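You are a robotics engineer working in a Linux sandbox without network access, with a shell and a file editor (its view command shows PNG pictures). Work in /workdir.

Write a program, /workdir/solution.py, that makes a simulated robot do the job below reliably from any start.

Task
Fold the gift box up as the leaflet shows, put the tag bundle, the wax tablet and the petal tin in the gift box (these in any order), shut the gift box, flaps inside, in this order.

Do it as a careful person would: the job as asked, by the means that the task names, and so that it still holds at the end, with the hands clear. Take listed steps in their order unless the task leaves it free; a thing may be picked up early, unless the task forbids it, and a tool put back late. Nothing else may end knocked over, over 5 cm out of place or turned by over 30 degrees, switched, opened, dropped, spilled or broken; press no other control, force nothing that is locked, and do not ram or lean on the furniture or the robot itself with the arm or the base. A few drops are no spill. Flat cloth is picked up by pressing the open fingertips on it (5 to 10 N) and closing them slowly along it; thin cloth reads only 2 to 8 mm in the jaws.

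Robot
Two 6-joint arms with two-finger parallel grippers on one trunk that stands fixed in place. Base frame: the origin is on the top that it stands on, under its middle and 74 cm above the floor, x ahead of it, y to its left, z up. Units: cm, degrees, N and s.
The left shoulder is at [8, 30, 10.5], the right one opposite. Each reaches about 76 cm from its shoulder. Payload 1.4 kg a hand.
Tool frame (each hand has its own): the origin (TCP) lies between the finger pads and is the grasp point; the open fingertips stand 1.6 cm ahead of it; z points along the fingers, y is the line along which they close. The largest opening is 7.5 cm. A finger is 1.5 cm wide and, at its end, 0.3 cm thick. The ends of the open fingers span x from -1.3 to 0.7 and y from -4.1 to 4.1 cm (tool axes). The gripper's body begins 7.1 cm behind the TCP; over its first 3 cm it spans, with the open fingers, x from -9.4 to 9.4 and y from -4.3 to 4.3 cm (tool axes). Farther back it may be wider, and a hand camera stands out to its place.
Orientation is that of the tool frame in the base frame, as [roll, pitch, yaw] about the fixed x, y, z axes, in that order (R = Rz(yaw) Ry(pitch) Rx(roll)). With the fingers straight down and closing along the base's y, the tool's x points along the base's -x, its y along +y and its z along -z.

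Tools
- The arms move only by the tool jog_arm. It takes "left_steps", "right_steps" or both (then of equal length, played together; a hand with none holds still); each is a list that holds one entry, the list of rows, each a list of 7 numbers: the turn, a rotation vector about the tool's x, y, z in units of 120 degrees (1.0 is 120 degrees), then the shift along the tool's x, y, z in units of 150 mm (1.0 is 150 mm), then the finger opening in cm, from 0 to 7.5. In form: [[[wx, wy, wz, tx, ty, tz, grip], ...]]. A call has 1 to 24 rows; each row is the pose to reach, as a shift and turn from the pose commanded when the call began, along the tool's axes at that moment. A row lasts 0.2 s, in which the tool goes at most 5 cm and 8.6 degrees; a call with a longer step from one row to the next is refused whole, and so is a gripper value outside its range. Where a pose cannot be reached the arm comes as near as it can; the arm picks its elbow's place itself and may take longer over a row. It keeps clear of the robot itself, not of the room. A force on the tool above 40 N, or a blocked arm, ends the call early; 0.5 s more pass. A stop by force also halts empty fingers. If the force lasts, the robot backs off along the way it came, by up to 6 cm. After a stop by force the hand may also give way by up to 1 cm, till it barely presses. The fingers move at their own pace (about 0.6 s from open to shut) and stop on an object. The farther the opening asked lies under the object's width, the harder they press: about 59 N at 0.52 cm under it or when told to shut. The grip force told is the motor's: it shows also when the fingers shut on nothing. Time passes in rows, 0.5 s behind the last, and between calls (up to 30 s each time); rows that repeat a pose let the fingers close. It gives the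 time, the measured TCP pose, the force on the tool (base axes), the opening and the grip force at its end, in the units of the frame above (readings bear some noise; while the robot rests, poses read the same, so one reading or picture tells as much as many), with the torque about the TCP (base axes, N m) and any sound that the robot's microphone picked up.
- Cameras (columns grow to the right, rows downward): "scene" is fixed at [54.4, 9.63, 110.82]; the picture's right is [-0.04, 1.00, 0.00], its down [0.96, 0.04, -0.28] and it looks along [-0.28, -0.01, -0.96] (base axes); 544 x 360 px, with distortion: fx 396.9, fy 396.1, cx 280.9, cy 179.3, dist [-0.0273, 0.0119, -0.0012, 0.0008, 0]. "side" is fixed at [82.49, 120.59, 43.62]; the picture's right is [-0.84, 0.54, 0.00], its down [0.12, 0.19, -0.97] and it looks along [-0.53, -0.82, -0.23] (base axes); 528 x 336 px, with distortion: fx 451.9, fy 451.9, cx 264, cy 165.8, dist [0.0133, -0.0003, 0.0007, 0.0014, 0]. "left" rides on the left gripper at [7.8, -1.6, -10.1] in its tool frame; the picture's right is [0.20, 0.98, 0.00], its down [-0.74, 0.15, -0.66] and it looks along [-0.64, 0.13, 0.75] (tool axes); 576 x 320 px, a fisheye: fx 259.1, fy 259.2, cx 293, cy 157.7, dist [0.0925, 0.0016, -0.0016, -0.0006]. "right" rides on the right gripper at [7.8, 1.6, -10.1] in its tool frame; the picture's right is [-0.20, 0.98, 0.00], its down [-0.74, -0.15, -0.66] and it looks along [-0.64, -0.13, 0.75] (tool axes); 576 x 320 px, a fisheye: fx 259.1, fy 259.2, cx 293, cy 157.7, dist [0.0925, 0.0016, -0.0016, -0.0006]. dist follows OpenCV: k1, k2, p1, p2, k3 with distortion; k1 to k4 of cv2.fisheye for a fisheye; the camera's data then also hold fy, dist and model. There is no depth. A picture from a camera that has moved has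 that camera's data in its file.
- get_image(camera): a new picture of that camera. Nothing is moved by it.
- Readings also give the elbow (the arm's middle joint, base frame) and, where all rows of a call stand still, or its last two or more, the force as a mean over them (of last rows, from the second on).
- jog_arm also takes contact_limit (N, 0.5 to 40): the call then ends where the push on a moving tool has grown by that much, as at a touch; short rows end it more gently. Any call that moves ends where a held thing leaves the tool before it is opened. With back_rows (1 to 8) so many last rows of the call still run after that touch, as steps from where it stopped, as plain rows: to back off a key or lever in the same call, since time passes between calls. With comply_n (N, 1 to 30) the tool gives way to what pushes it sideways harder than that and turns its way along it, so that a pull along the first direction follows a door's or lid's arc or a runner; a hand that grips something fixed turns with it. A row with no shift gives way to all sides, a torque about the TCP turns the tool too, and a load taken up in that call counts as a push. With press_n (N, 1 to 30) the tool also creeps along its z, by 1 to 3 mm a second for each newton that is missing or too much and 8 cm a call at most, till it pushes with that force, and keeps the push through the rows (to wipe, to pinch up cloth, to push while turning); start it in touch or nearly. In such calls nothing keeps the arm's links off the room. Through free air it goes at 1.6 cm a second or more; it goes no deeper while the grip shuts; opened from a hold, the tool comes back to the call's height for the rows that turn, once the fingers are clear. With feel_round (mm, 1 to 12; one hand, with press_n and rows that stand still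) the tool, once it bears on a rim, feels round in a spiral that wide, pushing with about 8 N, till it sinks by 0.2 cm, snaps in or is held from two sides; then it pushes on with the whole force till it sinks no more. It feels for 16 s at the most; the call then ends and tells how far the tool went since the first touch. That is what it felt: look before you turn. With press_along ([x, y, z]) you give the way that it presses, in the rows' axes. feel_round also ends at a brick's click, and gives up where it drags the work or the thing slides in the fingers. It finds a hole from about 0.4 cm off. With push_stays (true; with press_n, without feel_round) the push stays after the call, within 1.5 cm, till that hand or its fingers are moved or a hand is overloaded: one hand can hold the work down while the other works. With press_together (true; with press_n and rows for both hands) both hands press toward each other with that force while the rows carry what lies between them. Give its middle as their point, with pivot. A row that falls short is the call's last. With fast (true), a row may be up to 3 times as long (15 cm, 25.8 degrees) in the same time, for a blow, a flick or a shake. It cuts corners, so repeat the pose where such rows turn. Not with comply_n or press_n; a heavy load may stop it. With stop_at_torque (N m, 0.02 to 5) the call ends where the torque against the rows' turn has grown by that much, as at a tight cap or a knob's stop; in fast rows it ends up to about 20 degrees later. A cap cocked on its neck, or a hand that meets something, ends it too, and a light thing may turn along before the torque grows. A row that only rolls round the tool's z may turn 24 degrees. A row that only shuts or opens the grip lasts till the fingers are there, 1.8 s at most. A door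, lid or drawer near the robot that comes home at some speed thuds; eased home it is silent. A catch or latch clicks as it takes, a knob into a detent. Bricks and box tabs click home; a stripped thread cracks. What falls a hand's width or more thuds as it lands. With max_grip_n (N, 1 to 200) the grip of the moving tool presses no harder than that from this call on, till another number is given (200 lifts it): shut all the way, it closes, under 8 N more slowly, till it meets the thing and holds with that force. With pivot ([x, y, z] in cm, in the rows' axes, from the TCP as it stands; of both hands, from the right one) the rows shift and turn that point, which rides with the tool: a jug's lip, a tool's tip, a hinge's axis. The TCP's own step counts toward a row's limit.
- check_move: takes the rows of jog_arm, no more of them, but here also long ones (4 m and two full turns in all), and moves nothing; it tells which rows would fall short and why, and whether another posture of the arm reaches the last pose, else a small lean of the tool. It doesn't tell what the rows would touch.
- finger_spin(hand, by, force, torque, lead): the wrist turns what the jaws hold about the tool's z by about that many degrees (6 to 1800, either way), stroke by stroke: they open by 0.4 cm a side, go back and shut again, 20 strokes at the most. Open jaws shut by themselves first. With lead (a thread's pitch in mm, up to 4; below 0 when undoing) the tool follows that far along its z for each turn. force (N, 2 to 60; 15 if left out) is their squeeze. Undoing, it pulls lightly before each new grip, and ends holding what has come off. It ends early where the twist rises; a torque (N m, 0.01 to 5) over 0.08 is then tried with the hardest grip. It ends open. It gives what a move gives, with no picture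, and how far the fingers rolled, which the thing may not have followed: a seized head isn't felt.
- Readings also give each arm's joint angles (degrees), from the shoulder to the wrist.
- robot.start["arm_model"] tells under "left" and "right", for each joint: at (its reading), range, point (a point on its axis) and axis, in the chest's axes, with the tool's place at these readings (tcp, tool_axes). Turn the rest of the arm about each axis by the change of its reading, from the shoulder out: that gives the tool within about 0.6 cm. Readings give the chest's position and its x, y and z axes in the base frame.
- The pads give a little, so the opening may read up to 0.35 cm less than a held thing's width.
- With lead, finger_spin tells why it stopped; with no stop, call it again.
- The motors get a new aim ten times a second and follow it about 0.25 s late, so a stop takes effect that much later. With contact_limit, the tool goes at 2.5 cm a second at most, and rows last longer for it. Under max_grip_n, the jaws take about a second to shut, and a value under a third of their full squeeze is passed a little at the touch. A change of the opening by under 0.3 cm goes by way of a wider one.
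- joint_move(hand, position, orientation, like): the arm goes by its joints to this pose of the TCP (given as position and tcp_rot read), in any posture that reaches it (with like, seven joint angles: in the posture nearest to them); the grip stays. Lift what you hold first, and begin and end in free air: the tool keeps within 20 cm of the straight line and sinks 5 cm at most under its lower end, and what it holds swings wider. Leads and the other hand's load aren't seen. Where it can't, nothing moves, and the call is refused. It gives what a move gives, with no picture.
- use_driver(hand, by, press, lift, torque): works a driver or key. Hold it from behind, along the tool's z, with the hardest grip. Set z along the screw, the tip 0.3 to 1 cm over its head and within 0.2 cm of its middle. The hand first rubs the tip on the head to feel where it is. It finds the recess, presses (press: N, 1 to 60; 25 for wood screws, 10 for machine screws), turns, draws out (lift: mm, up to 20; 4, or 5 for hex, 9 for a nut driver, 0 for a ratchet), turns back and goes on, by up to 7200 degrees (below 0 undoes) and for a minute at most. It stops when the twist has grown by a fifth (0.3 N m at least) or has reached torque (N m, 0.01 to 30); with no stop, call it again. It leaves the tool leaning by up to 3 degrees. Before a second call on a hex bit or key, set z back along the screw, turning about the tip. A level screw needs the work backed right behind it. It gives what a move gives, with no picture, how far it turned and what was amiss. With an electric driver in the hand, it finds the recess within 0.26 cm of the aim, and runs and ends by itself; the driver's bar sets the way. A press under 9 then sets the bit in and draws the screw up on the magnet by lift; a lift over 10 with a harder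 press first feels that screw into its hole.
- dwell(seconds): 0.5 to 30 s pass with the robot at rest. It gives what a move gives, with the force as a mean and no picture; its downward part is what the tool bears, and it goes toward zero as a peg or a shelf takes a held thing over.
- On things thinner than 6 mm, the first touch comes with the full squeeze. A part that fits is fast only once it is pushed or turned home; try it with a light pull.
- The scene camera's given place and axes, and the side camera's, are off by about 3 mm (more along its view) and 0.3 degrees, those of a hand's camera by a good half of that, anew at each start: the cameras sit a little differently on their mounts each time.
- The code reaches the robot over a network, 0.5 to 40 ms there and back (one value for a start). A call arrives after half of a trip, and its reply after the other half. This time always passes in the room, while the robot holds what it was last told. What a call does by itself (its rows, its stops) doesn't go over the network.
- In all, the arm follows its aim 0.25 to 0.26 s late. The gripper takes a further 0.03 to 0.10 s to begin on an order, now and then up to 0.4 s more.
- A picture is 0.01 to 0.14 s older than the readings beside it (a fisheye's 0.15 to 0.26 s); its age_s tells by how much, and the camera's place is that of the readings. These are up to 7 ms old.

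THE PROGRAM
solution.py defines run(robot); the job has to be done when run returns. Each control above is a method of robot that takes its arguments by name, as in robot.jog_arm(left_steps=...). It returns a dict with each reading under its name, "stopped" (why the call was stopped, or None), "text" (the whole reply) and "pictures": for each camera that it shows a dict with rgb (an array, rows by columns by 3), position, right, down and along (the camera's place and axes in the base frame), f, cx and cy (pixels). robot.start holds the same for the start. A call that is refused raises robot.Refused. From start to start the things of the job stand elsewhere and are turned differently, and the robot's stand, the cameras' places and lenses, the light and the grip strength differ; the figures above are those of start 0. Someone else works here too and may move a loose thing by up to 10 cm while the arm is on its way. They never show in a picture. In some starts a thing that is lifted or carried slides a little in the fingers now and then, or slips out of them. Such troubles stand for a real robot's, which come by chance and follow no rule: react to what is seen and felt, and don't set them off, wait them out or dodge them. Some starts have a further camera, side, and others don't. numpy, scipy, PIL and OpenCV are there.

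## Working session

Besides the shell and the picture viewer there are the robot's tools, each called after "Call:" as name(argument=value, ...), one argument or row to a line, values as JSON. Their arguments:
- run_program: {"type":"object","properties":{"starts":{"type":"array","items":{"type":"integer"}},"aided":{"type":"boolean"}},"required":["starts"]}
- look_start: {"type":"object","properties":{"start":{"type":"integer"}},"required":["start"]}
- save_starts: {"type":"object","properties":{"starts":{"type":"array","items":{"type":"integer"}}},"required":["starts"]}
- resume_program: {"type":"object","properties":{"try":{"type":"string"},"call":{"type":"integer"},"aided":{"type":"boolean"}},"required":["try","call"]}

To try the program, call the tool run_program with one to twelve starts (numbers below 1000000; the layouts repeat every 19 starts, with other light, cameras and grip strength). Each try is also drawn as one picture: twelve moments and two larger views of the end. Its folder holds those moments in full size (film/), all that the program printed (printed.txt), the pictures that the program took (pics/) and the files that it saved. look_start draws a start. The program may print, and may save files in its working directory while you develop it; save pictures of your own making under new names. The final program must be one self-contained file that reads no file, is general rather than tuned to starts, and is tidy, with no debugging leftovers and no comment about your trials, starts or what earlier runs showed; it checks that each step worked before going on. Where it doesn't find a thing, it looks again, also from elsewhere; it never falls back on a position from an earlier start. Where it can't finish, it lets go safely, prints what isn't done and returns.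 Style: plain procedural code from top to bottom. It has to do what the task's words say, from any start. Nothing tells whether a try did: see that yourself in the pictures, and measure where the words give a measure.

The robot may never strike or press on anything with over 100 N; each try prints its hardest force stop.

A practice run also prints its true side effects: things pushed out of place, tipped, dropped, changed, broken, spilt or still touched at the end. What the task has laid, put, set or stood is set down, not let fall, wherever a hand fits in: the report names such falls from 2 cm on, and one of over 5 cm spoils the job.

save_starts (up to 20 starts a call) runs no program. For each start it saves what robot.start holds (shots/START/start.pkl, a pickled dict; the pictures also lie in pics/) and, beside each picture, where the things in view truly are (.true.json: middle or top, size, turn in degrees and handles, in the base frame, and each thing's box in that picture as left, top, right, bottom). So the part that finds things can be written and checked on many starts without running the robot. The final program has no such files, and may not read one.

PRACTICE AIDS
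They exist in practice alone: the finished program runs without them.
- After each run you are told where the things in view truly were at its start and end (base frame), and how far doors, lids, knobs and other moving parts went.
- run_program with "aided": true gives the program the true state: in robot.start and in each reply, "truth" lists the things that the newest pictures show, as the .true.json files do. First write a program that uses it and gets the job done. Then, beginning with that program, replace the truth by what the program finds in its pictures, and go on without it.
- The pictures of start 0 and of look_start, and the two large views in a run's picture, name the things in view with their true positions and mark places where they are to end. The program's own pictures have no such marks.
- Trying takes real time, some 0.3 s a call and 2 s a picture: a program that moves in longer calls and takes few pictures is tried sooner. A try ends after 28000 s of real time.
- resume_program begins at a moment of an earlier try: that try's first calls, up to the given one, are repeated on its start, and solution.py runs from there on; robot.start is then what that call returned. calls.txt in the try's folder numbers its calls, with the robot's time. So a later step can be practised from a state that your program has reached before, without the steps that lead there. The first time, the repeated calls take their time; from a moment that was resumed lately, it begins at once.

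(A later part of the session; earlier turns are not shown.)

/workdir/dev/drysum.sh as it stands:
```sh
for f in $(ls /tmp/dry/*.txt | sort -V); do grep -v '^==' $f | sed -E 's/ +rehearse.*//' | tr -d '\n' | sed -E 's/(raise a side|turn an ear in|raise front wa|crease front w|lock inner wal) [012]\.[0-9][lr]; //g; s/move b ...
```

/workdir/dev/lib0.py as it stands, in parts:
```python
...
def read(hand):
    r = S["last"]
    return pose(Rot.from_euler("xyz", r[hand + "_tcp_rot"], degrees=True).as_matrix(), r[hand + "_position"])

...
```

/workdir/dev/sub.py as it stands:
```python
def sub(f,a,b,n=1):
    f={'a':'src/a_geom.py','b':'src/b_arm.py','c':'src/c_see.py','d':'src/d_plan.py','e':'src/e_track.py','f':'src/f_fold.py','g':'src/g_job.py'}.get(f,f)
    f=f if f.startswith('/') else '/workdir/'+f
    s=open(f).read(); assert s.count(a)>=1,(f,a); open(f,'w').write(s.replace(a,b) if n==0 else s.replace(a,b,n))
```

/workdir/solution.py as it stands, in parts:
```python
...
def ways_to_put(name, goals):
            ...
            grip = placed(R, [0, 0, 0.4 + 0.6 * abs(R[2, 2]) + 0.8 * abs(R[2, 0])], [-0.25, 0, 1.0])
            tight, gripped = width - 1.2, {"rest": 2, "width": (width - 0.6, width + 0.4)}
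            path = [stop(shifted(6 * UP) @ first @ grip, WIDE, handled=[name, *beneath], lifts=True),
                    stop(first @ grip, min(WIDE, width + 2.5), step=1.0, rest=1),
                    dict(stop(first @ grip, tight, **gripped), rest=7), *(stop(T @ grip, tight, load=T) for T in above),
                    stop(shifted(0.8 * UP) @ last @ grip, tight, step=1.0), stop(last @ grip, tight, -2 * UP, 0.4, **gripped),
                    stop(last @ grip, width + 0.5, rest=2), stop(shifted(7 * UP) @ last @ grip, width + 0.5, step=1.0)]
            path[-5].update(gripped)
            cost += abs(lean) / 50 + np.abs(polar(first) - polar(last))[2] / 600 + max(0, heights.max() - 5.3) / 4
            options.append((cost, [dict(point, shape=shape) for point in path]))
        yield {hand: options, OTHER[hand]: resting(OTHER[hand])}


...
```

```bash
cd /workdir; sed -i "s|sed -E 's/ +rehearse.\*//'|sed -E 's/ +rehearse.*//; s/ +0 s  .*/ /'|; s|s/move box withi/mv/g;|s/move box withi/mv/g; s/press tabs hom [0-9.]+[lr];//g; s/raise a side inf;//;|" dev/drysum.sh; sleep 200; W=420 sh dev/drysum.sh | grep .
```

```text
mv 0.8l;  B 1.3l;  W 2.2l; W inf;mv 1.0r; W 1.8l; F 2.4l;  put wax 1.7r; put tag inf; get tag 1.4r; put tag 1.3r; make room for  0.5r; put petal 4.5l;mv 1.2r; put petal 1.5l; shut lid inf;mv 0.5r; shut lid 0.7l; DONE RESULT 0 72s 355
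move petal1.6l; mv 0.9l;  B 1.9l;  W inf;mv 0.8l; W 1.9r; W 2.0r; F 2.9r;F 2.9r;  put wax 2.0r; put tag 3.8r;put tag 3.8r; make room for  0.4l; put petal 0.8l; shut lid 0.8r; DONE RESULT 1 108s 338
move tag 1.0r; mv 1.2l;  B 1.8l;  W inf;mv 0.7r; W 2.0l; W 1.9l; F 3.1l;F 3.1l;  put tag inf;mv 0.6r; put tag 1.0r; put wax inf; get wax 1.7r; put wax 1.6r; make room for  0.4r; put petal 3.5l; get petal 0.6l; put petal 3.3l;put petal 3.3l; shut lid 1.5l; DONE RESULT 2 152s 355
mv 1.1l; turn an ear in 15.5l;mv 1.8l; turn an ear in 3.6l; crease front w 2.9l;mv 1.8l;  B 2.0l;  W 2.3r; W 1.3r; F 2.6l;  put tag inf;mv 0.8l; put tag 1.3r; put wax 1.2r; make room for  0.5r; put petal 3.1l; get petal 1.6l; put petal inf;mv 0.5r; put petal 4.5l; get petal 1.1l; put petal 4.5l;put petal 4.5l; shut lid 0.9l; DONE RESULT 3 170s 388
move wax 1.9r; move petal1.2l; mv 0.7l;  B 1.9l;  W inf;mv 0.6l; W 1.9r; W 2.0r; F inf;mv 1.6r; F 2.4l;  put wax 1.7r; put tag 1.2r; make room for  0.4r; put petal 4.3l;mv 2.6r; put petal 0.8l; shut lid 0.7r; DONE RESULT 4 208s 363
move wax 1.2r; mv 0.7l;  B 2.0l;  W inf;mv 0.6r; W 2.1l; W 1.5l; F 2.6l;  put wax 1.0r; put tag inf; get tag 2.0r; put tag inf;move tag 3.5r; get tag inf;move tag 3.5r; mv 0.5r; put tag 1.1l; make room for  0.4r; put petal 1.0l; shut lid inf;mv 0.9r; shut lid 0.7l; DONE RESULT 5 109s 366
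move petal1.3l; mv 0.8l;  B 2.0l;  W inf;mv 0.5r; W 2.0l; W 1.6l; F 2.7l;  put tag 0.9r; put wax 1.9r; make room for  0.4r; put petal 3.7l;mv 0.4r; put petal 3.6l; shut lid 0.7l; DONE RESULT 6 90s 344
mv 0.7l;  B 1.8l;  W inf;mv 0.6r; W 2.1l; W 1.7l; F inf;mv 0.5r; F 2.4l;  put wax 1.8r; put tag 1.9r; make room for  0.5r; put petal 4.8r; get petal 0.8l; put petal 4.8l;put petal 4.8l; get petal 0.7l; put petal 4.4l;put petal 4.4l; shut lid 0.7l; DONE RESULT 7 121s 358
mv 1.1l;  B 1.7l;  W inf;mv 0.5r; W 2.0l; W 2.1l; F inf;mv 0.4r; F 2.7l;  put tag 2.2r; put wax 1.6r; make room for  0.4r; put petal 4.8r;mv 0.4r; put petal 4.7l; get petal 0.7l; put petal 4.4l;put petal 4.4l; shut lid 0.7l; DONE RESULT 8 100s 356
move tag 2.1r; mv 0.6l;  B 1.8l;  W inf;move tag 1.0r; mv 0.5r; W 2.4l; W 2.1l; F inf;mv 0.4r; F 2.5l;  put tag inf;mv 0.4r; put tag 1.3r; put wax 1.2r; make room for  0.4r; put petal 4.5l;mv 2.3l; put petal 0.8l; shut lid 1.0r; DONE RESULT 9 114s 367
move petal1.0l; mv 0.8l;  B 1.8l;  W inf;mv 0.5r; W 2.0l; W 1.7l; F 3.0l;mv 0.4r; F 2.2l;  put wax 2.9r; put tag 2.8r; make room for  0.4r; put petal 3.7l;mv 0.4r; put petal 3.8l; shut lid 0.7l; DONE RESULT 10 93s 353
move wax 0.8r; mv 0.6l;  B 1.8l;  W inf;mv 0.5r; W 2.1l; W 2.2l; F inf;mv 0.4r; F 1.8l;  put wax 1.2r; put tag inf; get tag 1.2r; put tag 1.2r; make room for  0.6r; put petal 4.4l; get petal 1.1l; put petal 4.7l;mv 1.8r; put petal 0.8l; shut lid 0.7r; DONE RESULT 11 110s 364
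mv 0.7l; turn an ear in 2.8l; B 1.8l;  W 2.3r; W 1.4r; F 2.4l;  put tag inf;mv 0.8l; put tag 1.3r; put wax 1.1r; make room for  0.5r; put petal inf; get petal 2.6l; put petal inf;move petal3.0l;move petal3.0l; mv 1.2l; put petal 0.9l; shut lid 1.3r; DONE RESULT 12 155s 362
move petal1.0l; mv 1.2l;  B 1.8l;  W inf;mv 0.5r; W 2.1l; W 2.0l; F inf;mv 0.4r; F 2.5l;  put wax 1.4r; put tag inf; get tag 1.1r; put tag 1.2r; make room for  0.4r; put petal 4.4l;mv 0.4r; put petal 4.4l; get petal 0.6l; put petal 4.4l;mv 0.4r; put petal 4.4l; shut lid 0.7l; DONE RESULT 13 128s 378
move petal0.8l; mv 0.7l;  B 1.9l;  W inf;mv 0.5r; W 2.2l; W 2.0l; F inf;mv 0.4r; F 2.8l;  put tag 1.6r; put wax 3.5r; get wax 1.9r; put wax 1.4r; make room for  0.5r; put petal 4.5l;put petal 4.5l; get petal 0.5l; put petal 4.5l;put petal 4.5l; shut lid 0.7l; DONE RESULT 14 133s 364
mv 0.6l;  B 1.8l;  W inf; 
move petal1.4l; mv 0.6l;  B 1.8l;  W inf; 
```

```bash
cd /workdir; python3 - <<'E'
exec(open('/workdir/dev/sub.py').read())
sub('f','max(0, heights.max() - 5.3) / 4','max(0, heights.max() - 5.3) / 6')
E
sleep 150; W=420 sh dev/drysum.sh | grep . | tail -4; dev/final.sh; grep -n -A22 "^def survey" solution.py; cp -r src src_run81
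```

```text
mv 0.6l;  B 1.8l;  W inf;move tag 1.8r; move wax 2.5r; mv 0.7r; W 2.0l; W 1.6l; F 2.8l;  put tag 1.1r; put wax 2.1l; make room for  0.4r; put petal 4.4l; get petal 1.0l; put petal 3.6l;mv 0.5r; put petal 3.5l; shut lid 2.0l;mv 0.5r; shut lid 0.7l; DONE RESULT 15 143s 363
move petal1.4l; mv 0.6l;  B 1.8l;  W inf;mv 0.5r; W 1.9l; W 1.7l; F 3.0l;mv 0.4r; F 2.1l;  put wax 0.9r; put tag 1.6r; make room for  0.4r; put petal 3.4l;put petal 3.4l; shut lid 0.7l; DONE RESULT 16 84s 345
move petal1.0l; mv 1.5l;  B 1.7l;  W inf;mv 0.5r; W 2.2l; W 1.5l; F 2.7l;  put tag 1.2r; put wax 2.2r; make room for  0.4r; put petal 3.0l;mv 0.4r; put petal 3.0l; shut lid 0.7l; DONE RESULT 17 76s 348
move petal0.9l; mv 0.9l;  B 1.7l;  W inf;mv 0.5r; W 2.0l; W 1.6l; F 2.9l;mv 0.4r; F 2.3l;  put wax 1.0r; put tag 1.4r; make room for  0.4r; put petal 2.6l; shut lid 0.7l; DONE RESULT 18 83s 347
unused globals []
dups set() lines 2066 longest 158 []
2022:def survey(robot):
2023-    """Find the blank, the table's edge and the things."""
2024-    WORLD.update(robot=robot, readings=dict(robot.start), slip=np.zeros(6), box=np.eye(4), folds=dict.fromkeys(FOLDS, 0.0), things={}, clicks=0, presses=0)
2025-    for hand in HANDS:
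2026-        set_up_arm(hand, robot.start)
2027-    scene = develop(robot.start["pictures"]["scene"], "scene")
2028-    search_box([scene], range(-180, 180, 15))
2029-    WORLD["table"], WORLD["open"] = find_table(scene)
2030-    set_bounds([scene])
2031-    pictures = calibrate()
2032-    place_camera(scene)
2033-    WORLD["table"] = find_table(scene)[0]
2034-    for name in THINGS:
2035-        if not (find_thing(pictures[::-1], name, 65) or find_thing(look_aside() + look_round(1), name, 65)):
2036-            raise Unfinished("could not find the " + name)
2037-    set_bounds(pictures)
2038-
2039-
2040-def pack():
2041-    """Put the oblong things in, the handier first, or failing that the other, and the tin between them. Gives those steps."""
2042-    first, second, tin = map(packing, [*sorted(OBLONG, key=lambda name: cramp(WORLD["things"][name])), "petal tin"])
2043-    try:
2044-        make(LOCK + TABS + [first, second, spreading(), tin])
```

Call:
run_program(
  starts=[122,123,124,125,126,127,128,129,130,131,132,133],
)

```text
start 122: the program ran to its end; ended at 1467 s after 519 calls; force stops 0; side effects: none; picture: runs/081_start122/film.png
truly, at the start (base frame, cm): gift box middle [13.7, -2.4, 0.2], turned 91.0 degrees; tag bundle middle [21.2, -39.0, 0.8], turned -84.0 degrees; gift box inside top [13.5, -2.4, 0.3], turned 91.0 degrees; wax tablet middle [13.3, -50.4, 0.8], turned 143.0 degrees; petal tin middle [22.0, 17.7, 0.9], turned 31.0 degrees; gift box left front ear middle [22.4, -13.6, 0.2], turned to -0.0 degrees (shut 90.0, open 0.0); gift box right front ear middle [22.2, 9.0, 0.2], turned to -0.0 degrees (shut 90.0, open 0.0); gift box inner wall middle [27.0, -2.2, 0.2], turned to 0.0 degrees (shut 90.0,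 open 0.0); gift box left side middle [13.8, -13.7, 0.2], turned to 0.0 degrees (shut 90.0, open 0.0); gift box wall top middle [24.6, -2.2, 0.2], turned to -0.0 degrees (shut 90.0, open 0.0); gift box front wall middle [22.1, -2.3, 0.2], turned to -0.0 degrees (shut 90.0, open 0.0); gift box right side middle [13.6, 9.0, 0.2], turned to 0.0 degrees (shut 90.0, open 0.0); gift box left back ear middle [5.5, -13.7, 0.2], turned to 0.0 degrees (shut 90.0, open 0.0); gift box right back ear middle [5.2, 8.8, 0.2], turned to 0.0 degrees (shut 90.0, open 0.0)
truly, at the end (base frame, cm): gift box middle [21.5, -13.5, 0.2], turned -12.0 degrees; tag bundle middle [26.9, -14.4, 1.1], turned -16.0 degrees; gift box inside top [21.6, -13.3, 0.3], turned -12.0 degrees; wax tablet middle [15.9, -12.2, 1.1], turned -11.0 degrees; petal tin middle [21.4, -12.7, 1.2], turned 14.0 degrees; gift box right front ear middle [26.6, -20.7, 2.3], turned to 89.5 degrees (shut 90.0, open 0.0); gift box right lid wing middle [30.2, -14.9, 2.9], turned to 87.5 degrees (shut 90.0, open 0.0); gift box right side middle [30.5, -15.5, 2.3], turned to 89.7 degrees (shut 90.0, open 0.0); gift box wall top middle [20.3, -19.3, 4.5], turned to 88.8 degrees (shut 90.0, open 0.0); gift box lid flap middle [20.4, -18.5, 2.9], turned to 86.9 degrees (shut 90.0, open 0.0); gift box front wall middle [20.2, -19.7, 2.3], turned to 89.3 degrees (shut 90.0, open 0.0); gift box inner wall middle [20.3, -19.0, 2.4], turned to 90.2 degrees (shut 90.0, open 0.0); gift box right back ear middle [29.3, -9.1, 2.3], turned to 89.3 degrees (shut 90.0, open 0.0); gift box lid middle [21.7, -12.8, 4.5], turned to 92.4 degrees (shut 90.0, open 0.0); gift box back wall middle [22.9, -7.3, 2.3], turned to 87.0 degrees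 (shut 90.0, open 0.0); gift box left front ear middle [14.0, -17.9, 2.3], turned to 89.5 degrees (shut 90.0, open 0.0)
truly, parts that move: gift box left front ear turns from 90 (shut) to 0 (open) degrees: -0 at the start, -11.8 to 140.2 on the way, 89.5 at the end; gift box right front ear turns from 90 (shut) to 0 (open) degrees: -0 at the start, -11.8 to 140.2 on the way, 89.5 at the end; gift box inner wall turns from 90 (shut) to 0 (open) degrees: 0 at the start, -1.6 to 110.6 on the way, 90.2 at the end; gift box left side turns from 90 (shut) to 0 (open) degrees: 0 at the start, 0 to 140 on the way, 89.7 at the end; gift box wall top turns from 90 (shut) to 0 (open) degrees: -0 at the start, -0 to 98.7 on the way, 88.8 at the end; gift box front wall turns from 90 (shut) to 0 (open) degrees: -0 at the start, -0.1 to 92.7 on the way, 89.3 at the end; gift box right side turns from 90 (shut) to 0 (open) degrees: 0 at the start, 0 to 140 on the way, 89.7 at the end; gift box left back ear turns from 90 (shut) to 0 (open) degrees: 0 at the start, -11.8 to 139.9 on the way, 89.3 at the end
 134 s  move the box within reach: carried out
 204 s  raise a side: carried out
 252 s  move the box within reach: carried out
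 322 s  raise a side: carried out
 379 s  turn an ear in: carried out
 456 s  turn an ear in: carried out
 521 s  turn an ear in: carried out
 602 s  turn an ear in: carried out
 658 s  raise the front wall: carried out
 729 s  crease the front wall's top: carried out
 794 s  lock the inner wall: carried out
 841 s  press the tabs home: carried out
 908 s  raise the back wall: carried out
 948 s  press the tabs home: carried out
 983 s  move the box within reach: carried out
1068 s  turn a wing in: carried out
1144 s  turn a wing in: carried out
1172 s  move the box within reach: carried out
1226 s  turn the flap in: carried out
1246 s  press the tabs home: carried out
1272 s  put the tag bundle in: cut short
1301 s  put the tag bundle in: carried out
1338 s  put the wax tablet in: carried out
1358 s  make room for the tin: carried out
1388 s  put the petal tin in: carried out
1467 s  shut the lid: carried out
Done: the gift box is folded, packed and shut.

start 123: the program ran to its end; ended at 1509 s after 535 calls; force stops 0; side effects: none; picture: runs/081_start123/film.png
truly, at the start (base frame, cm): gift box middle [21.7, 11.9, 0.2], turned 88.0 degrees; tag bundle middle [7.4, -9.7, 0.8], turned 78.0 degrees; gift box inside top [21.5, 11.9, 0.3], turned 88.0 degrees; wax tablet middle [24.8, -31.4, 0.8], turned -44.0 degrees; petal tin middle [23.5, 33.1, 0.9], turned -59.0 degrees; gift box right front ear middle [30.7, 22.9, 0.2], turned to -0.0 degrees (shut 90.0, open 0.0); gift box inner wall middle [35.0, 11.4, 0.2], turned to -0.0 degrees (shut 90.0, open 0.0); gift box right side middle [22.1, 23.2, 0.2], turned to 0.0 degrees (shut 90.0, open 0.0); gift box wall top middle [32.6, 11.5, 0.2], turned to -0.0 degrees (shut 90.0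, open 0.0); gift box front wall middle [30.1, 11.6, 0.2], turned to -0.0 degrees (shut 90.0, open 0.0); gift box right back ear middle [13.7, 23.5, 0.2], turned to 0.0 degrees (shut 90.0, open 0.0); gift box left front ear middle [29.8, 0.3, 0.2], turned to -0.0 degrees (shut 90.0, open 0.0); gift box back wall middle [13.2, 12.2, 0.2], turned to -0.0 degrees (shut 90.0, open 0.0); gift box left side middle [21.2, 0.6, 0.2], turned to 0.0 degrees (shut 90.0, open 0.0); gift box right lid wing middle [5.5, 22.8, 0.2], turned to 0.0 degrees (shut 90.0, open 0.0); gift box lid middle [5.3, 12.5, 0.2], turned to -0.0 degrees (shut 90.0, open 0.0)
truly, at the end (base frame, cm): gift box middle [22.3, -13.2, 0.2], turned -13.0 degrees; tag bundle middle [27.4, -14.5, 1.1], turned 167.0 degrees; gift box inside top [22.3, -13.1, 0.3], turned -13.0 degrees; wax tablet middle [16.4, -11.7, 1.1], turned -7.0 degrees; petal tin middle [22.1, -12.3, 1.2], turned -30.0 degrees; gift box right front ear middle [27.2, -20.5, 2.3], turned to 89.5 degrees (shut 90.0, open 0.0); gift box right side middle [31.2, -15.3, 2.3], turned to 89.6 degrees (shut 90.0, open 0.0); gift box right lid wing middle [31.0, -14.8, 2.8], turned to 87.4 degrees (shut 90.0, open 0.0); gift box wall top middle [20.9, -19.0, 4.5], turned to 89.4 degrees (shut 90.0, open 0.0); gift box front wall middle [20.9, -19.3, 2.3], turned to 89.3 degrees (shut 90.0, open 0.0); gift box lid flap middle [21.1, -18.2, 2.7], turned to 86.1 degrees (shut 90.0, open 0.0); gift box inner wall middle [21.0, -18.7, 2.3], turned to 89.7 degrees (shut 90.0, open 0.0); gift box right back ear middle [30.2, -9.0, 2.3], turned to 89.3 degrees (shut 90.0, open 0.0); gift box lid middle [22.5, -12.5, 4.4], turned to 93.3 degrees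 (shut 90.0, open 0.0); gift box back wall middle [23.8, -7.0, 2.3], turned to 87.0 degrees (shut 90.0, open 0.0); gift box left front ear middle [14.7, -17.5, 2.3], turned to 89.5 degrees (shut 90.0, open 0.0)
truly, parts that move: gift box right front ear turns from 90 (shut) to 0 (open) degrees: -0 at the start, -9.7 to 140.3 on the way, 89.5 at the end; gift box inner wall turns from 90 (shut) to 0 (open) degrees: -0 at the start, -1.5 to 109.7 on the way, 89.7 at the end; gift box right side turns from 90 (shut) to 0 (open) degrees: 0 at the start, 0 to 139 on the way, 89.6 at the end; gift box wall top turns from 90 (shut) to 0 (open) degrees: -0 at the start, -0 to 99.1 on the way, 89.4 at the end; gift box front wall turns from 90 (shut) to 0 (open) degrees: -0 at the start, -0.4 to 92.9 on the way, 89.3 at the end; gift box right back ear turns from 90 (shut) to 0 (open) degrees: 0 at the start, -9.7 to 140 on the way, 89.3 at the end; gift box left front ear turns from 90 (shut) to 0 (open) degrees: -0 at the start, -10.1 to 140 on the way, 89.5 at the end; gift box back wall turns from 90 (shut) to 0 (open) degrees: -0 at the start, -2.7 to 90.6 on the way, 87 at the end
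 132 s  move the tag bundle aside: carried out
 164 s  move the box within reach: carried out
 235 s  raise a side: carried out
 281 s  move the box within reach: carried out
 351 s  raise a side: carried out
 410 s  turn an ear in: carried out
 480 s  turn an ear in: carried out
 543 s  turn an ear in: carried out
 627 s  turn an ear in: carried out
 686 s  raise the front wall: carried out
 758 s  crease the front wall's top: carried out
 831 s  lock the inner wall: carried out
 877 s  press the tabs home: carried out
 944 s  raise the back wall: carried out
 983 s  press the tabs home: carried out
1017 s  move the box within reach: carried out
1102 s  turn a wing in: carried out
1179 s  turn a wing in: carried out
1211 s  move the box within reach: carried out
1267 s  turn the flap in: carried out
1288 s  press the tabs home: carried out
1321 s  put the wax tablet in: carried out
1342 s  get the tag bundle into the open: carried out
1368 s  put the tag bundle in: carried out
1388 s  make room for the tin: carried out
1428 s  put the petal tin in: carried out
1509 s  shut the lid: carried out
Done: the gift box is folded, packed and shut.

start 124: the program ran to its end; ended at 1626 s after 558 calls; force stops 0; side effects: none; picture: runs/081_start124/film.png
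truly, at the start (base frame, cm): gift box middle [18.2, -4.7, 0.2], turned 71.0 degrees; tag bundle middle [12.7, -56.0, 0.8], turned 37.0 degrees; gift box inside top [18.1, -4.7, 0.3], turned 71.0 degrees; wax tablet middle [1.8, -46.6, 0.8], turned 150.0 degrees; petal tin middle [21.9, 14.7, 0.9], turned -68.0 degrees; gift box left front ear middle [22.7, -18.2, 0.2], turned to -0.0 degrees (shut 90.0, open 0.0); gift box inner wall middle [30.8, -9.1, 0.2], turned to -0.0 degrees (shut 90.0, open 0.0); gift box wall top middle [28.5, -8.3, 0.2], turned to -0.0 degrees (shut 90.0, open 0.0); gift box front wall middle [26.2, -7.5, 0.2], turned to -0.0 degrees (shut 90.0, open 0.0); gift box right front ear middle [30.1, 3.1, 0.2], turned to -0.0 degrees (shut 90.0, open 0.0); gift box left side middle [14.5, -15.4, 0.2], turned to 0.0 degrees (shut 90.0, open 0.0); gift box right side middle [22.0, 6.0, 0.2], turned to 0.0 degrees (shut 90.0, open 0.0); gift box right back ear middle [14.0, 8.7, 0.2], turned to 0.0 degrees (shut 90.0, open 0.0); gift box left back ear middle [6.6, -12.6, 0.2], turned to 0.0 degrees (shut 90.0, open 0.0); gift box right lid wing middle [5.9, 10.4, 0.2], turned to 0.0 degrees (shut 90.0, open 0.0); gift box back wall middle [10.3, -2.0, 0.2], turned to -0.0 degrees (shut 90.0, open 0.0)
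truly, at the end (base frame, cm): gift box middle [23.2, -11.0, 0.2], turned -1.0 degrees; gift box inside top [23.2, -10.8, 0.3], turned -1.0 degrees; petal tin middle [21.4, -10.4, 1.2], turned -70.0 degrees; gift box right front ear middle [29.5, -17.0, 2.3], turned to 89.5 degrees (shut 90.0, open 0.0); gift box wall top middle [23.0, -16.9, 4.5], turned to 88.1 degrees (shut 90.0, open 0.0); gift box right side middle [32.3, -11.2, 2.3], turned to 89.7 degrees (shut 90.0, open 0.0); gift box right lid wing middle [31.9, -10.8, 2.6], turned to 87.5 degrees (shut 90.0, open 0.0); gift box front wall middle [23.0, -17.3, 2.3], turned to 89.3 degrees (shut 90.0, open 0.0); gift box inner wall middle [23.1, -16.5, 2.4], turned to 91.0 degrees (shut 90.0, open 0.0); gift box lid flap middle [23.1, -16.2, 2.3], turned to 87.1 degrees (shut 90.0, open 0.0); gift box lid middle [23.2, -10.4, 4.2], turned to 92.9 degrees (shut 90.0, open 0.0); gift box right back ear middle [30.0, -5.2, 2.3], turned to 89.5 degrees (shut 90.0, open 0.0); gift box left front ear middle [16.6, -16.8, 2.3], turned to 89.5 degrees (shut 90.0, open 0.0); gift box back wall middle [23.3, -4.7, 2.3], turned to 89.4 degrees (shut 90.0, open 0.0); gift box left lid wing middle [14.4, -10.5, 2.6], turned to 87.5 degrees (shut 90.0, open 0.0); gift box left side middle [14.0, -10.8, 2.3], turned to 89.7 degrees (shut 90.0, open 0.0)
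truly, parts that move: gift box left front ear turns from 90 (shut) to 0 (open) degrees: -0 at the start, -10.8 to 140.4 on the way, 89.5 at the end; gift box inner wall turns from 90 (shut) to 0 (open) degrees: -0 at the start, -1.5 to 111.1 on the way, 91 at the end; gift box wall top turns from 90 (shut) to 0 (open) degrees: -0 at the start, -0 to 99.1 on the way, 88.1 at the end; gift box front wall turns from 90 (shut) to 0 (open) degrees: -0 at the start, -0.1 to 93.2 on the way, 89.3 at the end; gift box right front ear turns from 90 (shut) to 0 (open) degrees: -0 at the start, -14.8 to 139.9 on the way, 89.5 at the end; gift box left side turns from 90 (shut) to 0 (open) degrees: 0 at the start, 0 to 139.5 on the way, 89.7 at the end; gift box right side turns from 90 (shut) to 0 (open) degrees: 0 at the start, 0 to 141.4 on the way, 89.7 at the end; gift box right back ear turns from 90 (shut) to 0 (open) degrees: 0 at the start, -14.7 to 139.6 on the way, 89.5 at the end
 133 s  move the petal tin aside: carried out
 165 s  move the box within reach: carried out
 234 s  raise a side: carried out
 304 s  raise a side: carried out
 362 s  turn an ear in: carried out
 442 s  turn an ear in: carried out
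 505 s  turn an ear in: carried out
 575 s  turn an ear in: carried out
 632 s  raise the front wall: carried out
 704 s  crease the front wall's top: carried out
 766 s  lock the inner wall: carried out
 814 s  press the tabs home: carried out
 882 s  raise the back wall: carried out
 924 s  press the tabs home: carried out
 964 s  move the box within reach: carried out
1047 s  turn a wing in: carried out
1119 s  turn a wing in: carried out
1173 s  move the petal tin aside: carried out
1204 s  move the box within reach: carried out
1260 s  turn the flap in: carried out
1284 s  press the tabs home: carried out
1350 s  get the wax tablet into the open: carried out
1389 s  put the wax tablet in: carried out
1426 s  get the tag bundle into the open: carried out
1456 s  put the tag bundle in: carried out
1477 s  make room for the tin: carried out
1520 s  put the petal tin in: carried out
1541 s  move the box within reach: carried out
1626 s  shut the lid: carried out
Done: the gift box is folded, packed and shut.

start 125: the program ran to its end; ended at 1596 s after 567 calls; force stops 0; side effects: none; picture: runs/081_start125/film.png
truly, at the start (base frame, cm): gift box middle [20.6, 9.5, 0.2], turned 82.0 degrees; tag bundle middle [14.6, -21.1, 0.8], turned -28.0 degrees; gift box inside top [20.5, 9.5, 0.3], turned 82.0 degrees; wax tablet middle [24.2, -16.4, 0.8], turned 177.0 degrees; petal tin middle [22.1, 30.1, 0.9], turned -129.0 degrees; gift box right front ear middle [30.7, 19.5, 0.2], turned to -0.0 degrees (shut 90.0, open 0.0); gift box right side middle [22.2, 20.7, 0.2], turned to 0.0 degrees (shut 90.0, open 0.0); gift box inner wall middle [33.9, 7.7, 0.2], turned to -0.0 degrees (shut 90.0, open 0.0); gift box wall top middle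 [31.4, 8.0, 0.2], turned to -0.0 degrees (shut 90.0, open 0.0); gift box front wall middle [29.0, 8.3, 0.2], turned to -0.0 degrees (shut 90.0, open 0.0); gift box right back ear middle [13.9, 21.8, 0.2], turned to 0.0 degrees (shut 90.0, open 0.0); gift box left front ear middle [27.7, -2.9, 0.2], turned to -0.0 degrees (shut 90.0, open 0.0); gift box back wall middle [12.3, 10.6, 0.2], turned to -0.0 degrees (shut 90.0, open 0.0); gift box left side middle [19.1, -1.7, 0.2], turned to 0.0 degrees (shut 90.0, open 0.0); gift box right lid wing middle [5.6, 21.9, 0.2], turned to 0.0 degrees (shut 90.0, open 0.0); gift box lid middle [4.4, 11.7, 0.2], turned to -0.0 degrees (shut 90.0, open 0.0)
truly, at the end (base frame, cm): gift box middle [23.1, -10.4, 0.2], turned -1.0 degrees; tag bundle middle [29.0, -9.8, 1.1], turned -2.0 degrees; gift box inside top [23.1, -10.2, 0.3], turned -1.0 degrees; wax tablet middle [17.7, -9.7, 1.1], turned 179.0 degrees; petal tin middle [23.0, -9.8, 1.2], turned -92.0 degrees; gift box right front ear middle [29.5, -16.4, 2.3], turned to 89.5 degrees (shut 90.0, open 0.0); gift box wall top middle [23.1, -16.4, 4.5], turned to 86.6 degrees (shut 90.0, open 0.0); gift box right side middle [32.3, -10.5, 2.3], turned to 89.7 degrees (shut 90.0, open 0.0); gift box right lid wing middle [31.9, -10.1, 2.9], turned to 87.5 degrees (shut 90.0, open 0.0); gift box front wall middle [23.1, -16.7, 2.3], turned to 89.3 degrees (shut 90.0, open 0.0); gift box lid flap middle [23.1, -15.5, 2.8], turned to 86.7 degrees (shut 90.0, open 0.0); gift box inner wall middle [23.1, -16.0, 2.4], turned to 92.5 degrees (shut 90.0, open 0.0); gift box lid middle [23.1, -9.7, 4.5], turned to 92.7 degrees (shut 90.0, open 0.0); gift box left front ear middle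 [16.6, -16.3, 2.3], turned to 89.5 degrees (shut 90.0, open 0.0); gift box right back ear middle [29.9, -4.5, 2.3], turned to 89.3 degrees (shut 90.0, open 0.0); gift box back wall middle [23.2, -4.0, 2.3], turned to 87.0 degrees (shut 90.0, open 0.0)
truly, parts that move: gift box right front ear turns from 90 (shut) to 0 (open) degrees: -0 at the start, -16.5 to 140 on the way, 89.5 at the end; gift box right side turns from 90 (shut) to 0 (open) degrees: 0 at the start, 0 to 141.9 on the way, 89.7 at the end; gift box inner wall turns from 90 (shut) to 0 (open) degrees: -0 at the start, -0.8 to 110.7 on the way, 92.5 at the end; gift box wall top turns from 90 (shut) to 0 (open) degrees: -0 at the start, -0 to 98.7 on the way, 86.6 at the end; gift box front wall turns from 90 (shut) to 0 (open) degrees: -0 at the start, -0.1 to 91.8 on the way, 89.3 at the end; gift box right back ear turns from 90 (shut) to 0 (open) degrees: 0 at the start, -16.5 to 139.1 on the way, 89.3 at the end; gift box left front ear turns from 90 (shut) to 0 (open) degrees: -0 at the start, -13.3 to 140.2 on the way, 89.5 at the end; gift box back wall turns from 90 (shut) to 0 (open) degrees: -0 at the start, -3.9 to 90.6 on the way, 87 at the end
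 137 s  move the wax tablet aside: carried out
 169 s  move the box within reach: carried out
 238 s  raise a side: carried out
 284 s  move the box within reach: carried out
 355 s  raise a side: carried out
 415 s  turn an ear in: carried out
 486 s  turn an ear in: carried out
 549 s  turn an ear in: carried out
 630 s  turn an ear in: carried out
 687 s  raise the front wall: carried out
 761 s  crease the front wall's top: carried out
 834 s  lock the inner wall: carried out
 881 s  press the tabs home: carried out
 948 s  raise the back wall: carried out
 988 s  press the tabs home: carried out
1032 s  move the box within reach: carried out
1112 s  turn a wing in: carried out
1189 s  turn a wing in: carried out
1222 s  move the box within reach: carried out
1277 s  turn the flap in: carried out
1297 s  press the tabs home: carried out
1334 s  put the wax tablet in: carried out
1359 s  get the tag bundle into the open: carried out
1384 s  put the tag bundle in: carried out
1404 s  make room for the tin: carried out
1432 s  get the petal tin into the open: carried out
1493 s  put the petal tin in: carried out
1511 s  move the box within reach: carried out
1596 s  shut the lid: carried out
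Done: the gift box is folded, packed and shut.

start 126: the program ran to its end; ended at 1637 s after 587 calls; force stops 0; side effects: none; picture: runs/081_start126/film.png
truly, at the start (base frame, cm): gift box middle [24.0, 2.7, 0.2], turned 124.0 degrees; tag bundle middle [46.6, -12.0, 0.8], turned -105.0 degrees; gift box inside top [23.8, 2.6, 0.3], turned 124.0 degrees; wax tablet middle [34.7, -14.6, 0.8], turned -45.0 degrees; petal tin middle [-0.7, 21.2, 0.9], turned 75.0 degrees; gift box right front ear middle [24.9, 16.9, 0.2], turned to -0.0 degrees (shut 90.0, open 0.0); gift box inner wall middle [35.1, 10.1, 0.2], turned to -0.0 degrees (shut 90.0, open 0.0); gift box wall top middle [33.1, 8.7, 0.2], turned to -0.0 degrees (shut 90.0, open 0.0); gift box front wall middle [31.0, 7.4, 0.2], turned to -0.0 degrees (shut 90.0, open 0.0); gift box left back ear middle [23.3, -11.3, 0.2], turned to 0.0 degrees (shut 90.0, open 0.0); gift box left side middle [30.2, -6.7, 0.2], turned to 0.0 degrees (shut 90.0, open 0.0); gift box left front ear middle [37.4, -1.9, 0.2], turned to -0.0 degrees (shut 90.0, open 0.0); gift box left lid wing middle [15.8, -15.0, 0.2], turned to 0.0 degrees (shut 90.0, open 0.0); gift box right side middle [17.7, 12.1, 0.2], turned to 0.0 degrees (shut 90.0, open 0.0); gift box back wall middle [17.0, -1.9, 0.2], turned to -0.0 degrees (shut 90.0, open 0.0); gift box right back ear middle [10.8, 7.5, 0.2], turned to 0.0 degrees (shut 90.0, open 0.0)
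truly, at the end (base frame, cm): gift box middle [22.9, -11.2, 0.2], turned 0.0 degrees; tag bundle middle [28.1, -10.6, 1.1], turned 0.0 degrees; gift box inside top [22.9, -11.1, 0.3], turned 0.0 degrees; wax tablet middle [17.0, -10.9, 1.1], turned 1.0 degrees; petal tin middle [21.9, -11.2, 1.2], turned 126.0 degrees; gift box right front ear middle [29.3, -17.2, 2.3], turned to 89.5 degrees (shut 90.0, open 0.0); gift box wall top middle [22.9, -17.2, 4.5], turned to 86.9 degrees (shut 90.0, open 0.0); gift box right side middle [32.1, -11.3, 2.3], turned to 89.5 degrees (shut 90.0, open 0.0); gift box right lid wing middle [31.7, -10.8, 3.0], turned to 87.4 degrees (shut 90.0, open 0.0); gift box front wall middle [22.9, -17.5, 2.3], turned to 89.3 degrees (shut 90.0, open 0.0); gift box lid flap middle [22.9, -16.4, 3.0], turned to 87.3 degrees (shut 90.0, open 0.0); gift box inner wall middle [22.9, -16.8, 2.4], turned to 92.2 degrees (shut 90.0, open 0.0); gift box lid middle [22.9, -10.5, 4.6], turned to 92.0 degrees (shut 90.0, open 0.0); gift box right back ear middle [29.6, -5.3, 2.3], turned to 89.3 degrees (shut 90.0, open 0.0); gift box left front ear middle [16.4, -17.2, 2.3], turned to 89.5 degrees (shut 90.0, open 0.0); gift box back wall middle [22.9, -4.9, 2.3], turned to 86.9 degrees (shut 90.0, open 0.0)
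truly, parts that move: gift box right front ear turns from 90 (shut) to 0 (open) degrees: -0 at the start, -17.2 to 139.6 on the way, 89.5 at the end; gift box inner wall turns from 90 (shut) to 0 (open) degrees: -0 at the start, -0.6 to 110.2 on the way, 92.2 at the end; gift box wall top turns from 90 (shut) to 0 (open) degrees: -0 at the start, -0 to 98 on the way, 86.9 at the end; gift box front wall turns from 90 (shut) to 0 (open) degrees: -0 at the start, -0.2 to 92.6 on the way, 89.3 at the end; gift box left back ear turns from 90 (shut) to 0 (open) degrees: 0 at the start, -17.1 to 137.9 on the way, 89.3 at the end; gift box left side turns from 90 (shut) to 0 (open) degrees: 0 at the start, 0 to 142 on the way, 89.5 at the end; gift box left front ear turns from 90 (shut) to 0 (open) degrees: -0 at the start, -17.1 to 140 on the way, 89.5 at the end; gift box left lid wing turns from 90 (shut) to 0 (open) degrees: 0 at the start, 0 to 142.4 on the way, 87.4 at the end
 141 s  move the box within reach: carried out
 212 s  raise a side: carried out
 290 s  raise a side: carried out
 367 s  raise a side: carried out
 429 s  turn an ear in: carried out
 494 s  turn an ear in: carried out
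 562 s  turn an ear in: carried out
 616 s  move the box within reach: carried out
 688 s  turn an ear in: carried out
 750 s  raise the front wall: carried out
 818 s  crease the front wall's top: carried out
 892 s  lock the inner wall: carried out
 936 s  press the tabs home: carried out
1002 s  raise the back wall: carried out
1044 s  press the tabs home: carried out
1083 s  move the box within reach: cut short
1127 s  move the box within reach: carried out
1208 s  turn a wing in: carried out
1286 s  turn a wing in: carried out
1316 s  move the box within reach: carried out
1369 s  turn the flap in: carried out
1388 s  press the tabs home: carried out
1421 s  put the tag bundle in: carried out
1448 s  put the wax tablet in: carried out
1468 s  make room for the tin: carried out
1513 s  get the petal tin into the open: carried out
1538 s  put the petal tin in: carried out
1556 s  move the box within reach: carried out
1636 s  shut the lid: carried out
Done: the gift box is folded, packed and shut.

start 127: the program ran to its end; ended at 1566 s after 543 calls; force stops 0; side effects: none; picture: runs/081_start127/film.png
truly, at the start (base frame, cm): gift box middle [15.8, -12.0, 0.2], turned 86.0 degrees; tag bundle middle [6.2, -45.0, 0.8], turned -109.0 degrees; gift box inside top [15.6, -11.9, 0.3], turned 86.0 degrees; wax tablet middle [19.0, -43.2, 0.8], turned -172.0 degrees; petal tin middle [21.8, 8.9, 0.9], turned -160.0 degrees; gift box left front ear middle [23.5, -23.9, 0.2], turned to -0.0 degrees (shut 90.0, open 0.0); gift box inner wall middle [29.1, -13.0, 0.2], turned to -0.0 degrees (shut 90.0, open 0.0); gift box wall top middle [26.6, -12.8, 0.2], turned to -0.0 degrees (shut 90.0, open 0.0); gift box front wall middle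 [24.2, -12.6, 0.2], turned to -0.0 degrees (shut 90.0, open 0.0); gift box left side middle [14.9, -23.2, 0.2], turned to 0.0 degrees (shut 90.0, open 0.0); gift box right front ear middle [25.2, -1.4, 0.2], turned to -0.0 degrees (shut 90.0, open 0.0); gift box left back ear middle [6.6, -22.6, 0.2], turned to 0.0 degrees (shut 90.0, open 0.0); gift box right side middle [16.6, -0.7, 0.2], turned to 0.0 degrees (shut 90.0, open 0.0); gift box back wall middle [7.4, -11.3, 0.2], turned to -0.0 degrees (shut 90.0, open 0.0); gift box left lid wing middle [-1.6, -20.9, 0.2], turned to 0.0 degrees (shut 90.0, open 0.0); gift box right back ear middle [8.3, -0.1, 0.2], turned to 0.0 degrees (shut 90.0, open 0.0)
truly, at the end (base frame, cm): gift box middle [21.6, -12.1, 0.2], turned -13.0 degrees; tag bundle middle [26.9, -12.8, 1.1], turned -13.0 degrees; gift box inside top [21.6, -12.0, 0.3], turned -13.0 degrees; wax tablet middle [16.0, -11.0, 1.1], turned -15.0 degrees; petal tin middle [21.3, -11.5, 1.2], turned -153.0 degrees; gift box right front ear middle [26.6, -19.3, 2.3], turned to 89.5 degrees (shut 90.0, open 0.0); gift box right side middle [30.5, -14.1, 2.3], turned to 89.7 degrees (shut 90.0, open 0.0); gift box right lid wing middle [30.2, -13.7, 2.7], turned to 87.5 degrees (shut 90.0, open 0.0); gift box wall top middle [20.3, -17.9, 4.5], turned to 88.9 degrees (shut 90.0, open 0.0); gift box front wall middle [20.2, -18.3, 2.3], turned to 89.3 degrees (shut 90.0, open 0.0); gift box inner wall middle [20.4, -17.6, 2.4], turned to 90.1 degrees (shut 90.0, open 0.0); gift box lid flap middle [20.4, -17.2, 2.3], turned to 87.4 degrees (shut 90.0, open 0.0); gift box right back ear middle [29.5, -7.8, 2.3], turned to 89.5 degrees (shut 90.0, open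 0.0); gift box lid middle [21.7, -11.6, 4.2], turned to 92.7 degrees (shut 90.0, open 0.0); gift box back wall middle [23.0, -6.0, 2.3], turned to 89.4 degrees (shut 90.0, open 0.0); gift box left front ear middle [14.0, -16.5, 2.3], turned to 89.5 degrees (shut 90.0, open 0.0)
truly, parts that move: gift box left front ear turns from 90 (shut) to 0 (open) degrees: -0 at the start, -8.4 to 140 on the way, 89.5 at the end; gift box inner wall turns from 90 (shut) to 0 (open) degrees: -0 at the start, -1.7 to 110.4 on the way, 90.1 at the end; gift box wall top turns from 90 (shut) to 0 (open) degrees: -0 at the start, -0 to 99 on the way, 88.9 at the end; gift box front wall turns from 90 (shut) to 0 (open) degrees: -0 at the start, -0.2 to 92.9 on the way, 89.3 at the end; gift box left side turns from 90 (shut) to 0 (open) degrees: 0 at the start, 0 to 138.4 on the way, 89.7 at the end; gift box right front ear turns from 90 (shut) to 0 (open) degrees: -0 at the start, -13.5 to 139.6 on the way, 89.5 at the end; gift box left back ear turns from 90 (shut) to 0 (open) degrees: 0 at the start, -8.3 to 140.1 on the way, 89.5 at the end; gift box right side turns from 90 (shut) to 0 (open) degrees: 0 at the start, 0 to 140.8 on the way, 89.7 at the end
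 136 s  move the petal tin aside: carried out
 170 s  move the box within reach: carried out
 214 s  move the box within reach: carried out
 285 s  raise a side: carried out
 355 s  raise a side: carried out
 412 s  turn an ear in: carried out
 490 s  turn an ear in: carried out
 555 s  turn an ear in: carried out
 637 s  turn an ear in: carried out
 694 s  raise the front wall: carried out
 767 s  crease the front wall's top: carried out
 844 s  lock the inner wall: carried out
 889 s  press the tabs home: carried out
 957 s  raise the back wall: carried out
1000 s  press the tabs home: carried out
1042 s  move the box within reach: carried out
1121 s  turn a wing in: carried out
1199 s  turn a wing in: carried out
1223 s  move the box within reach: carried out
1277 s  turn the flap in: carried out
1302 s  press the tabs home: carried out
1363 s  put the wax tablet in: carried out
1401 s  get the tag bundle into the open: carried out
1430 s  put the tag bundle in: carried out
1452 s  make room for the tin: carried out
1484 s  put the petal tin in: carried out
1566 s  shut the lid: carried out
Done: the gift box is folded, packed and shut.

start 128: the program ran to its end; ended at 1464 s after 526 calls; force stops 0; side effects: none; picture: runs/081_start128/film.png
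truly, at the start (base frame, cm): gift box middle [19.9, -7.8, 0.2], turned 82.0 degrees; tag bundle middle [18.0, -39.7, 0.8], turned -168.0 degrees; gift box inside top [19.7, -7.8, 0.3], turned 82.0 degrees; wax tablet middle [11.2, -56.9, 0.8], turned 171.0 degrees; petal tin middle [25.7, 15.8, 0.9], turned -46.0 degrees; gift box left front ear middle [26.7, -20.3, 0.2], turned to -0.0 degrees (shut 90.0, open 0.0); gift box inner wall middle [33.1, -9.8, 0.2], turned to -0.0 degrees (shut 90.0, open 0.0); gift box wall top middle [30.7, -9.4, 0.2], turned to -0.0 degrees (shut 90.0, open 0.0); gift box front wall middle [28.2, -9.0, 0.2], turned to -0.0 degrees (shut 90.0, open 0.0); gift box left side middle [18.2, -19.0, 0.2], turned to 0.0 degrees (shut 90.0, open 0.0); gift box right front ear middle [30.1, 2.1, 0.2], turned to -0.0 degrees (shut 90.0, open 0.0); gift box right side middle [21.5, 3.4, 0.2], turned to 0.0 degrees (shut 90.0, open 0.0); gift box left back ear middle [9.9, -17.7, 0.2], turned to 0.0 degrees (shut 90.0, open 0.0); gift box right back ear middle [13.3, 4.6, 0.2], turned to 0.0 degrees (shut 90.0, open 0.0); gift box back wall middle [11.5, -6.6, 0.2], turned to -0.0 degrees (shut 90.0, open 0.0); gift box left lid wing middle [1.9, -15.5, 0.2], turned to 0.0 degrees (shut 90.0, open 0.0)
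truly, at the end (base frame, cm): gift box middle [21.5, -12.3, 0.2], turned -9.0 degrees; tag bundle middle [26.6, -12.1, 1.1], turned -10.0 degrees; gift box inside top [21.5, -12.1, 0.3], turned -9.0 degrees; wax tablet middle [15.9, -10.5, 1.1], turned -10.0 degrees; petal tin middle [20.7, -11.9, 1.2], turned -93.0 degrees; gift box right front ear middle [26.9, -19.2, 2.3], turned to 89.5 degrees (shut 90.0, open 0.0); gift box right side middle [30.5, -13.7, 2.3], turned to 89.7 degrees (shut 90.0, open 0.0); gift box right lid wing middle [30.2, -13.2, 2.8], turned to 87.5 degrees (shut 90.0, open 0.0); gift box wall top middle [20.5, -18.1, 4.5], turned to 89.1 degrees (shut 90.0, open 0.0); gift box front wall middle [20.5, -18.5, 2.3], turned to 89.3 degrees (shut 90.0, open 0.0); gift box lid flap middle [20.7, -17.3, 2.6], turned to 85.8 degrees (shut 90.0, open 0.0); gift box inner wall middle [20.6, -17.8, 2.4], turned to 90.0 degrees (shut 90.0, open 0.0); gift box lid middle [21.6, -11.6, 4.4], turned to 93.7 degrees (shut 90.0, open 0.0); gift box right back ear middle [29.1, -7.5, 2.3], turned to 89.3 degrees (shut 90.0, open 0.0); gift box left front ear middle [14.2, -17.1, 2.3], turned to 89.5 degrees (shut 90.0, open 0.0); gift box back wall middle [22.5, -6.0, 2.3], turned to 87.1 degrees (shut 90.0, open 0.0)
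truly, parts that move: gift box left front ear turns from 90 (shut) to 0 (open) degrees: -0 at the start, -13.4 to 139.2 on the way, 89.5 at the end; gift box inner wall turns from 90 (shut) to 0 (open) degrees: -0 at the start, -1.9 to 111.4 on the way, 90 at the end; gift box wall top turns from 90 (shut) to 0 (open) degrees: -0 at the start, -0 to 98.9 on the way, 89.1 at the end; gift box front wall turns from 90 (shut) to 0 (open) degrees: -0 at the start, -0.2 to 93.7 on the way, 89.3 at the end; gift box left side turns from 90 (shut) to 0 (open) degrees: 0 at the start, 0 to 140.8 on the way, 89.7 at the end; gift box right front ear turns from 90 (shut) to 0 (open) degrees: -0 at the start, -9.9 to 140 on the way, 89.5 at the end; gift box right side turns from 90 (shut) to 0 (open) degrees: 0 at the start, 0 to 139.1 on the way, 89.7 at the end; gift box left back ear turns from 90 (shut) to 0 (open) degrees: 0 at the start, -13.4 to 140.2 on the way, 89.3 at the end
 134 s  move the petal tin aside: carried out
 166 s  move the box within reach: carried out
 234 s  raise a side: carried out
 303 s  raise a side: carried out
 364 s  turn an ear in: carried out
 433 s  turn an ear in: carried out
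 495 s  turn an ear in: carried out
 577 s  turn an ear in: carried out
 634 s  raise the front wall: carried out
 708 s  crease the front wall's top: carried out
 783 s  lock the inner wall: carried out
 831 s  press the tabs home: carried out
 898 s  raise the back wall: carried out
 938 s  press the tabs home: carried out
 979 s  move the box within reach: carried out
1065 s  turn a wing in: carried out
1141 s  turn a wing in: carried out
1188 s  turn the flap in: carried out
1208 s  press the tabs home: carried out
1247 s  put the tag bundle in: carried out
1276 s  get the wax tablet into the open: carried out
1310 s  put the wax tablet in: carried out
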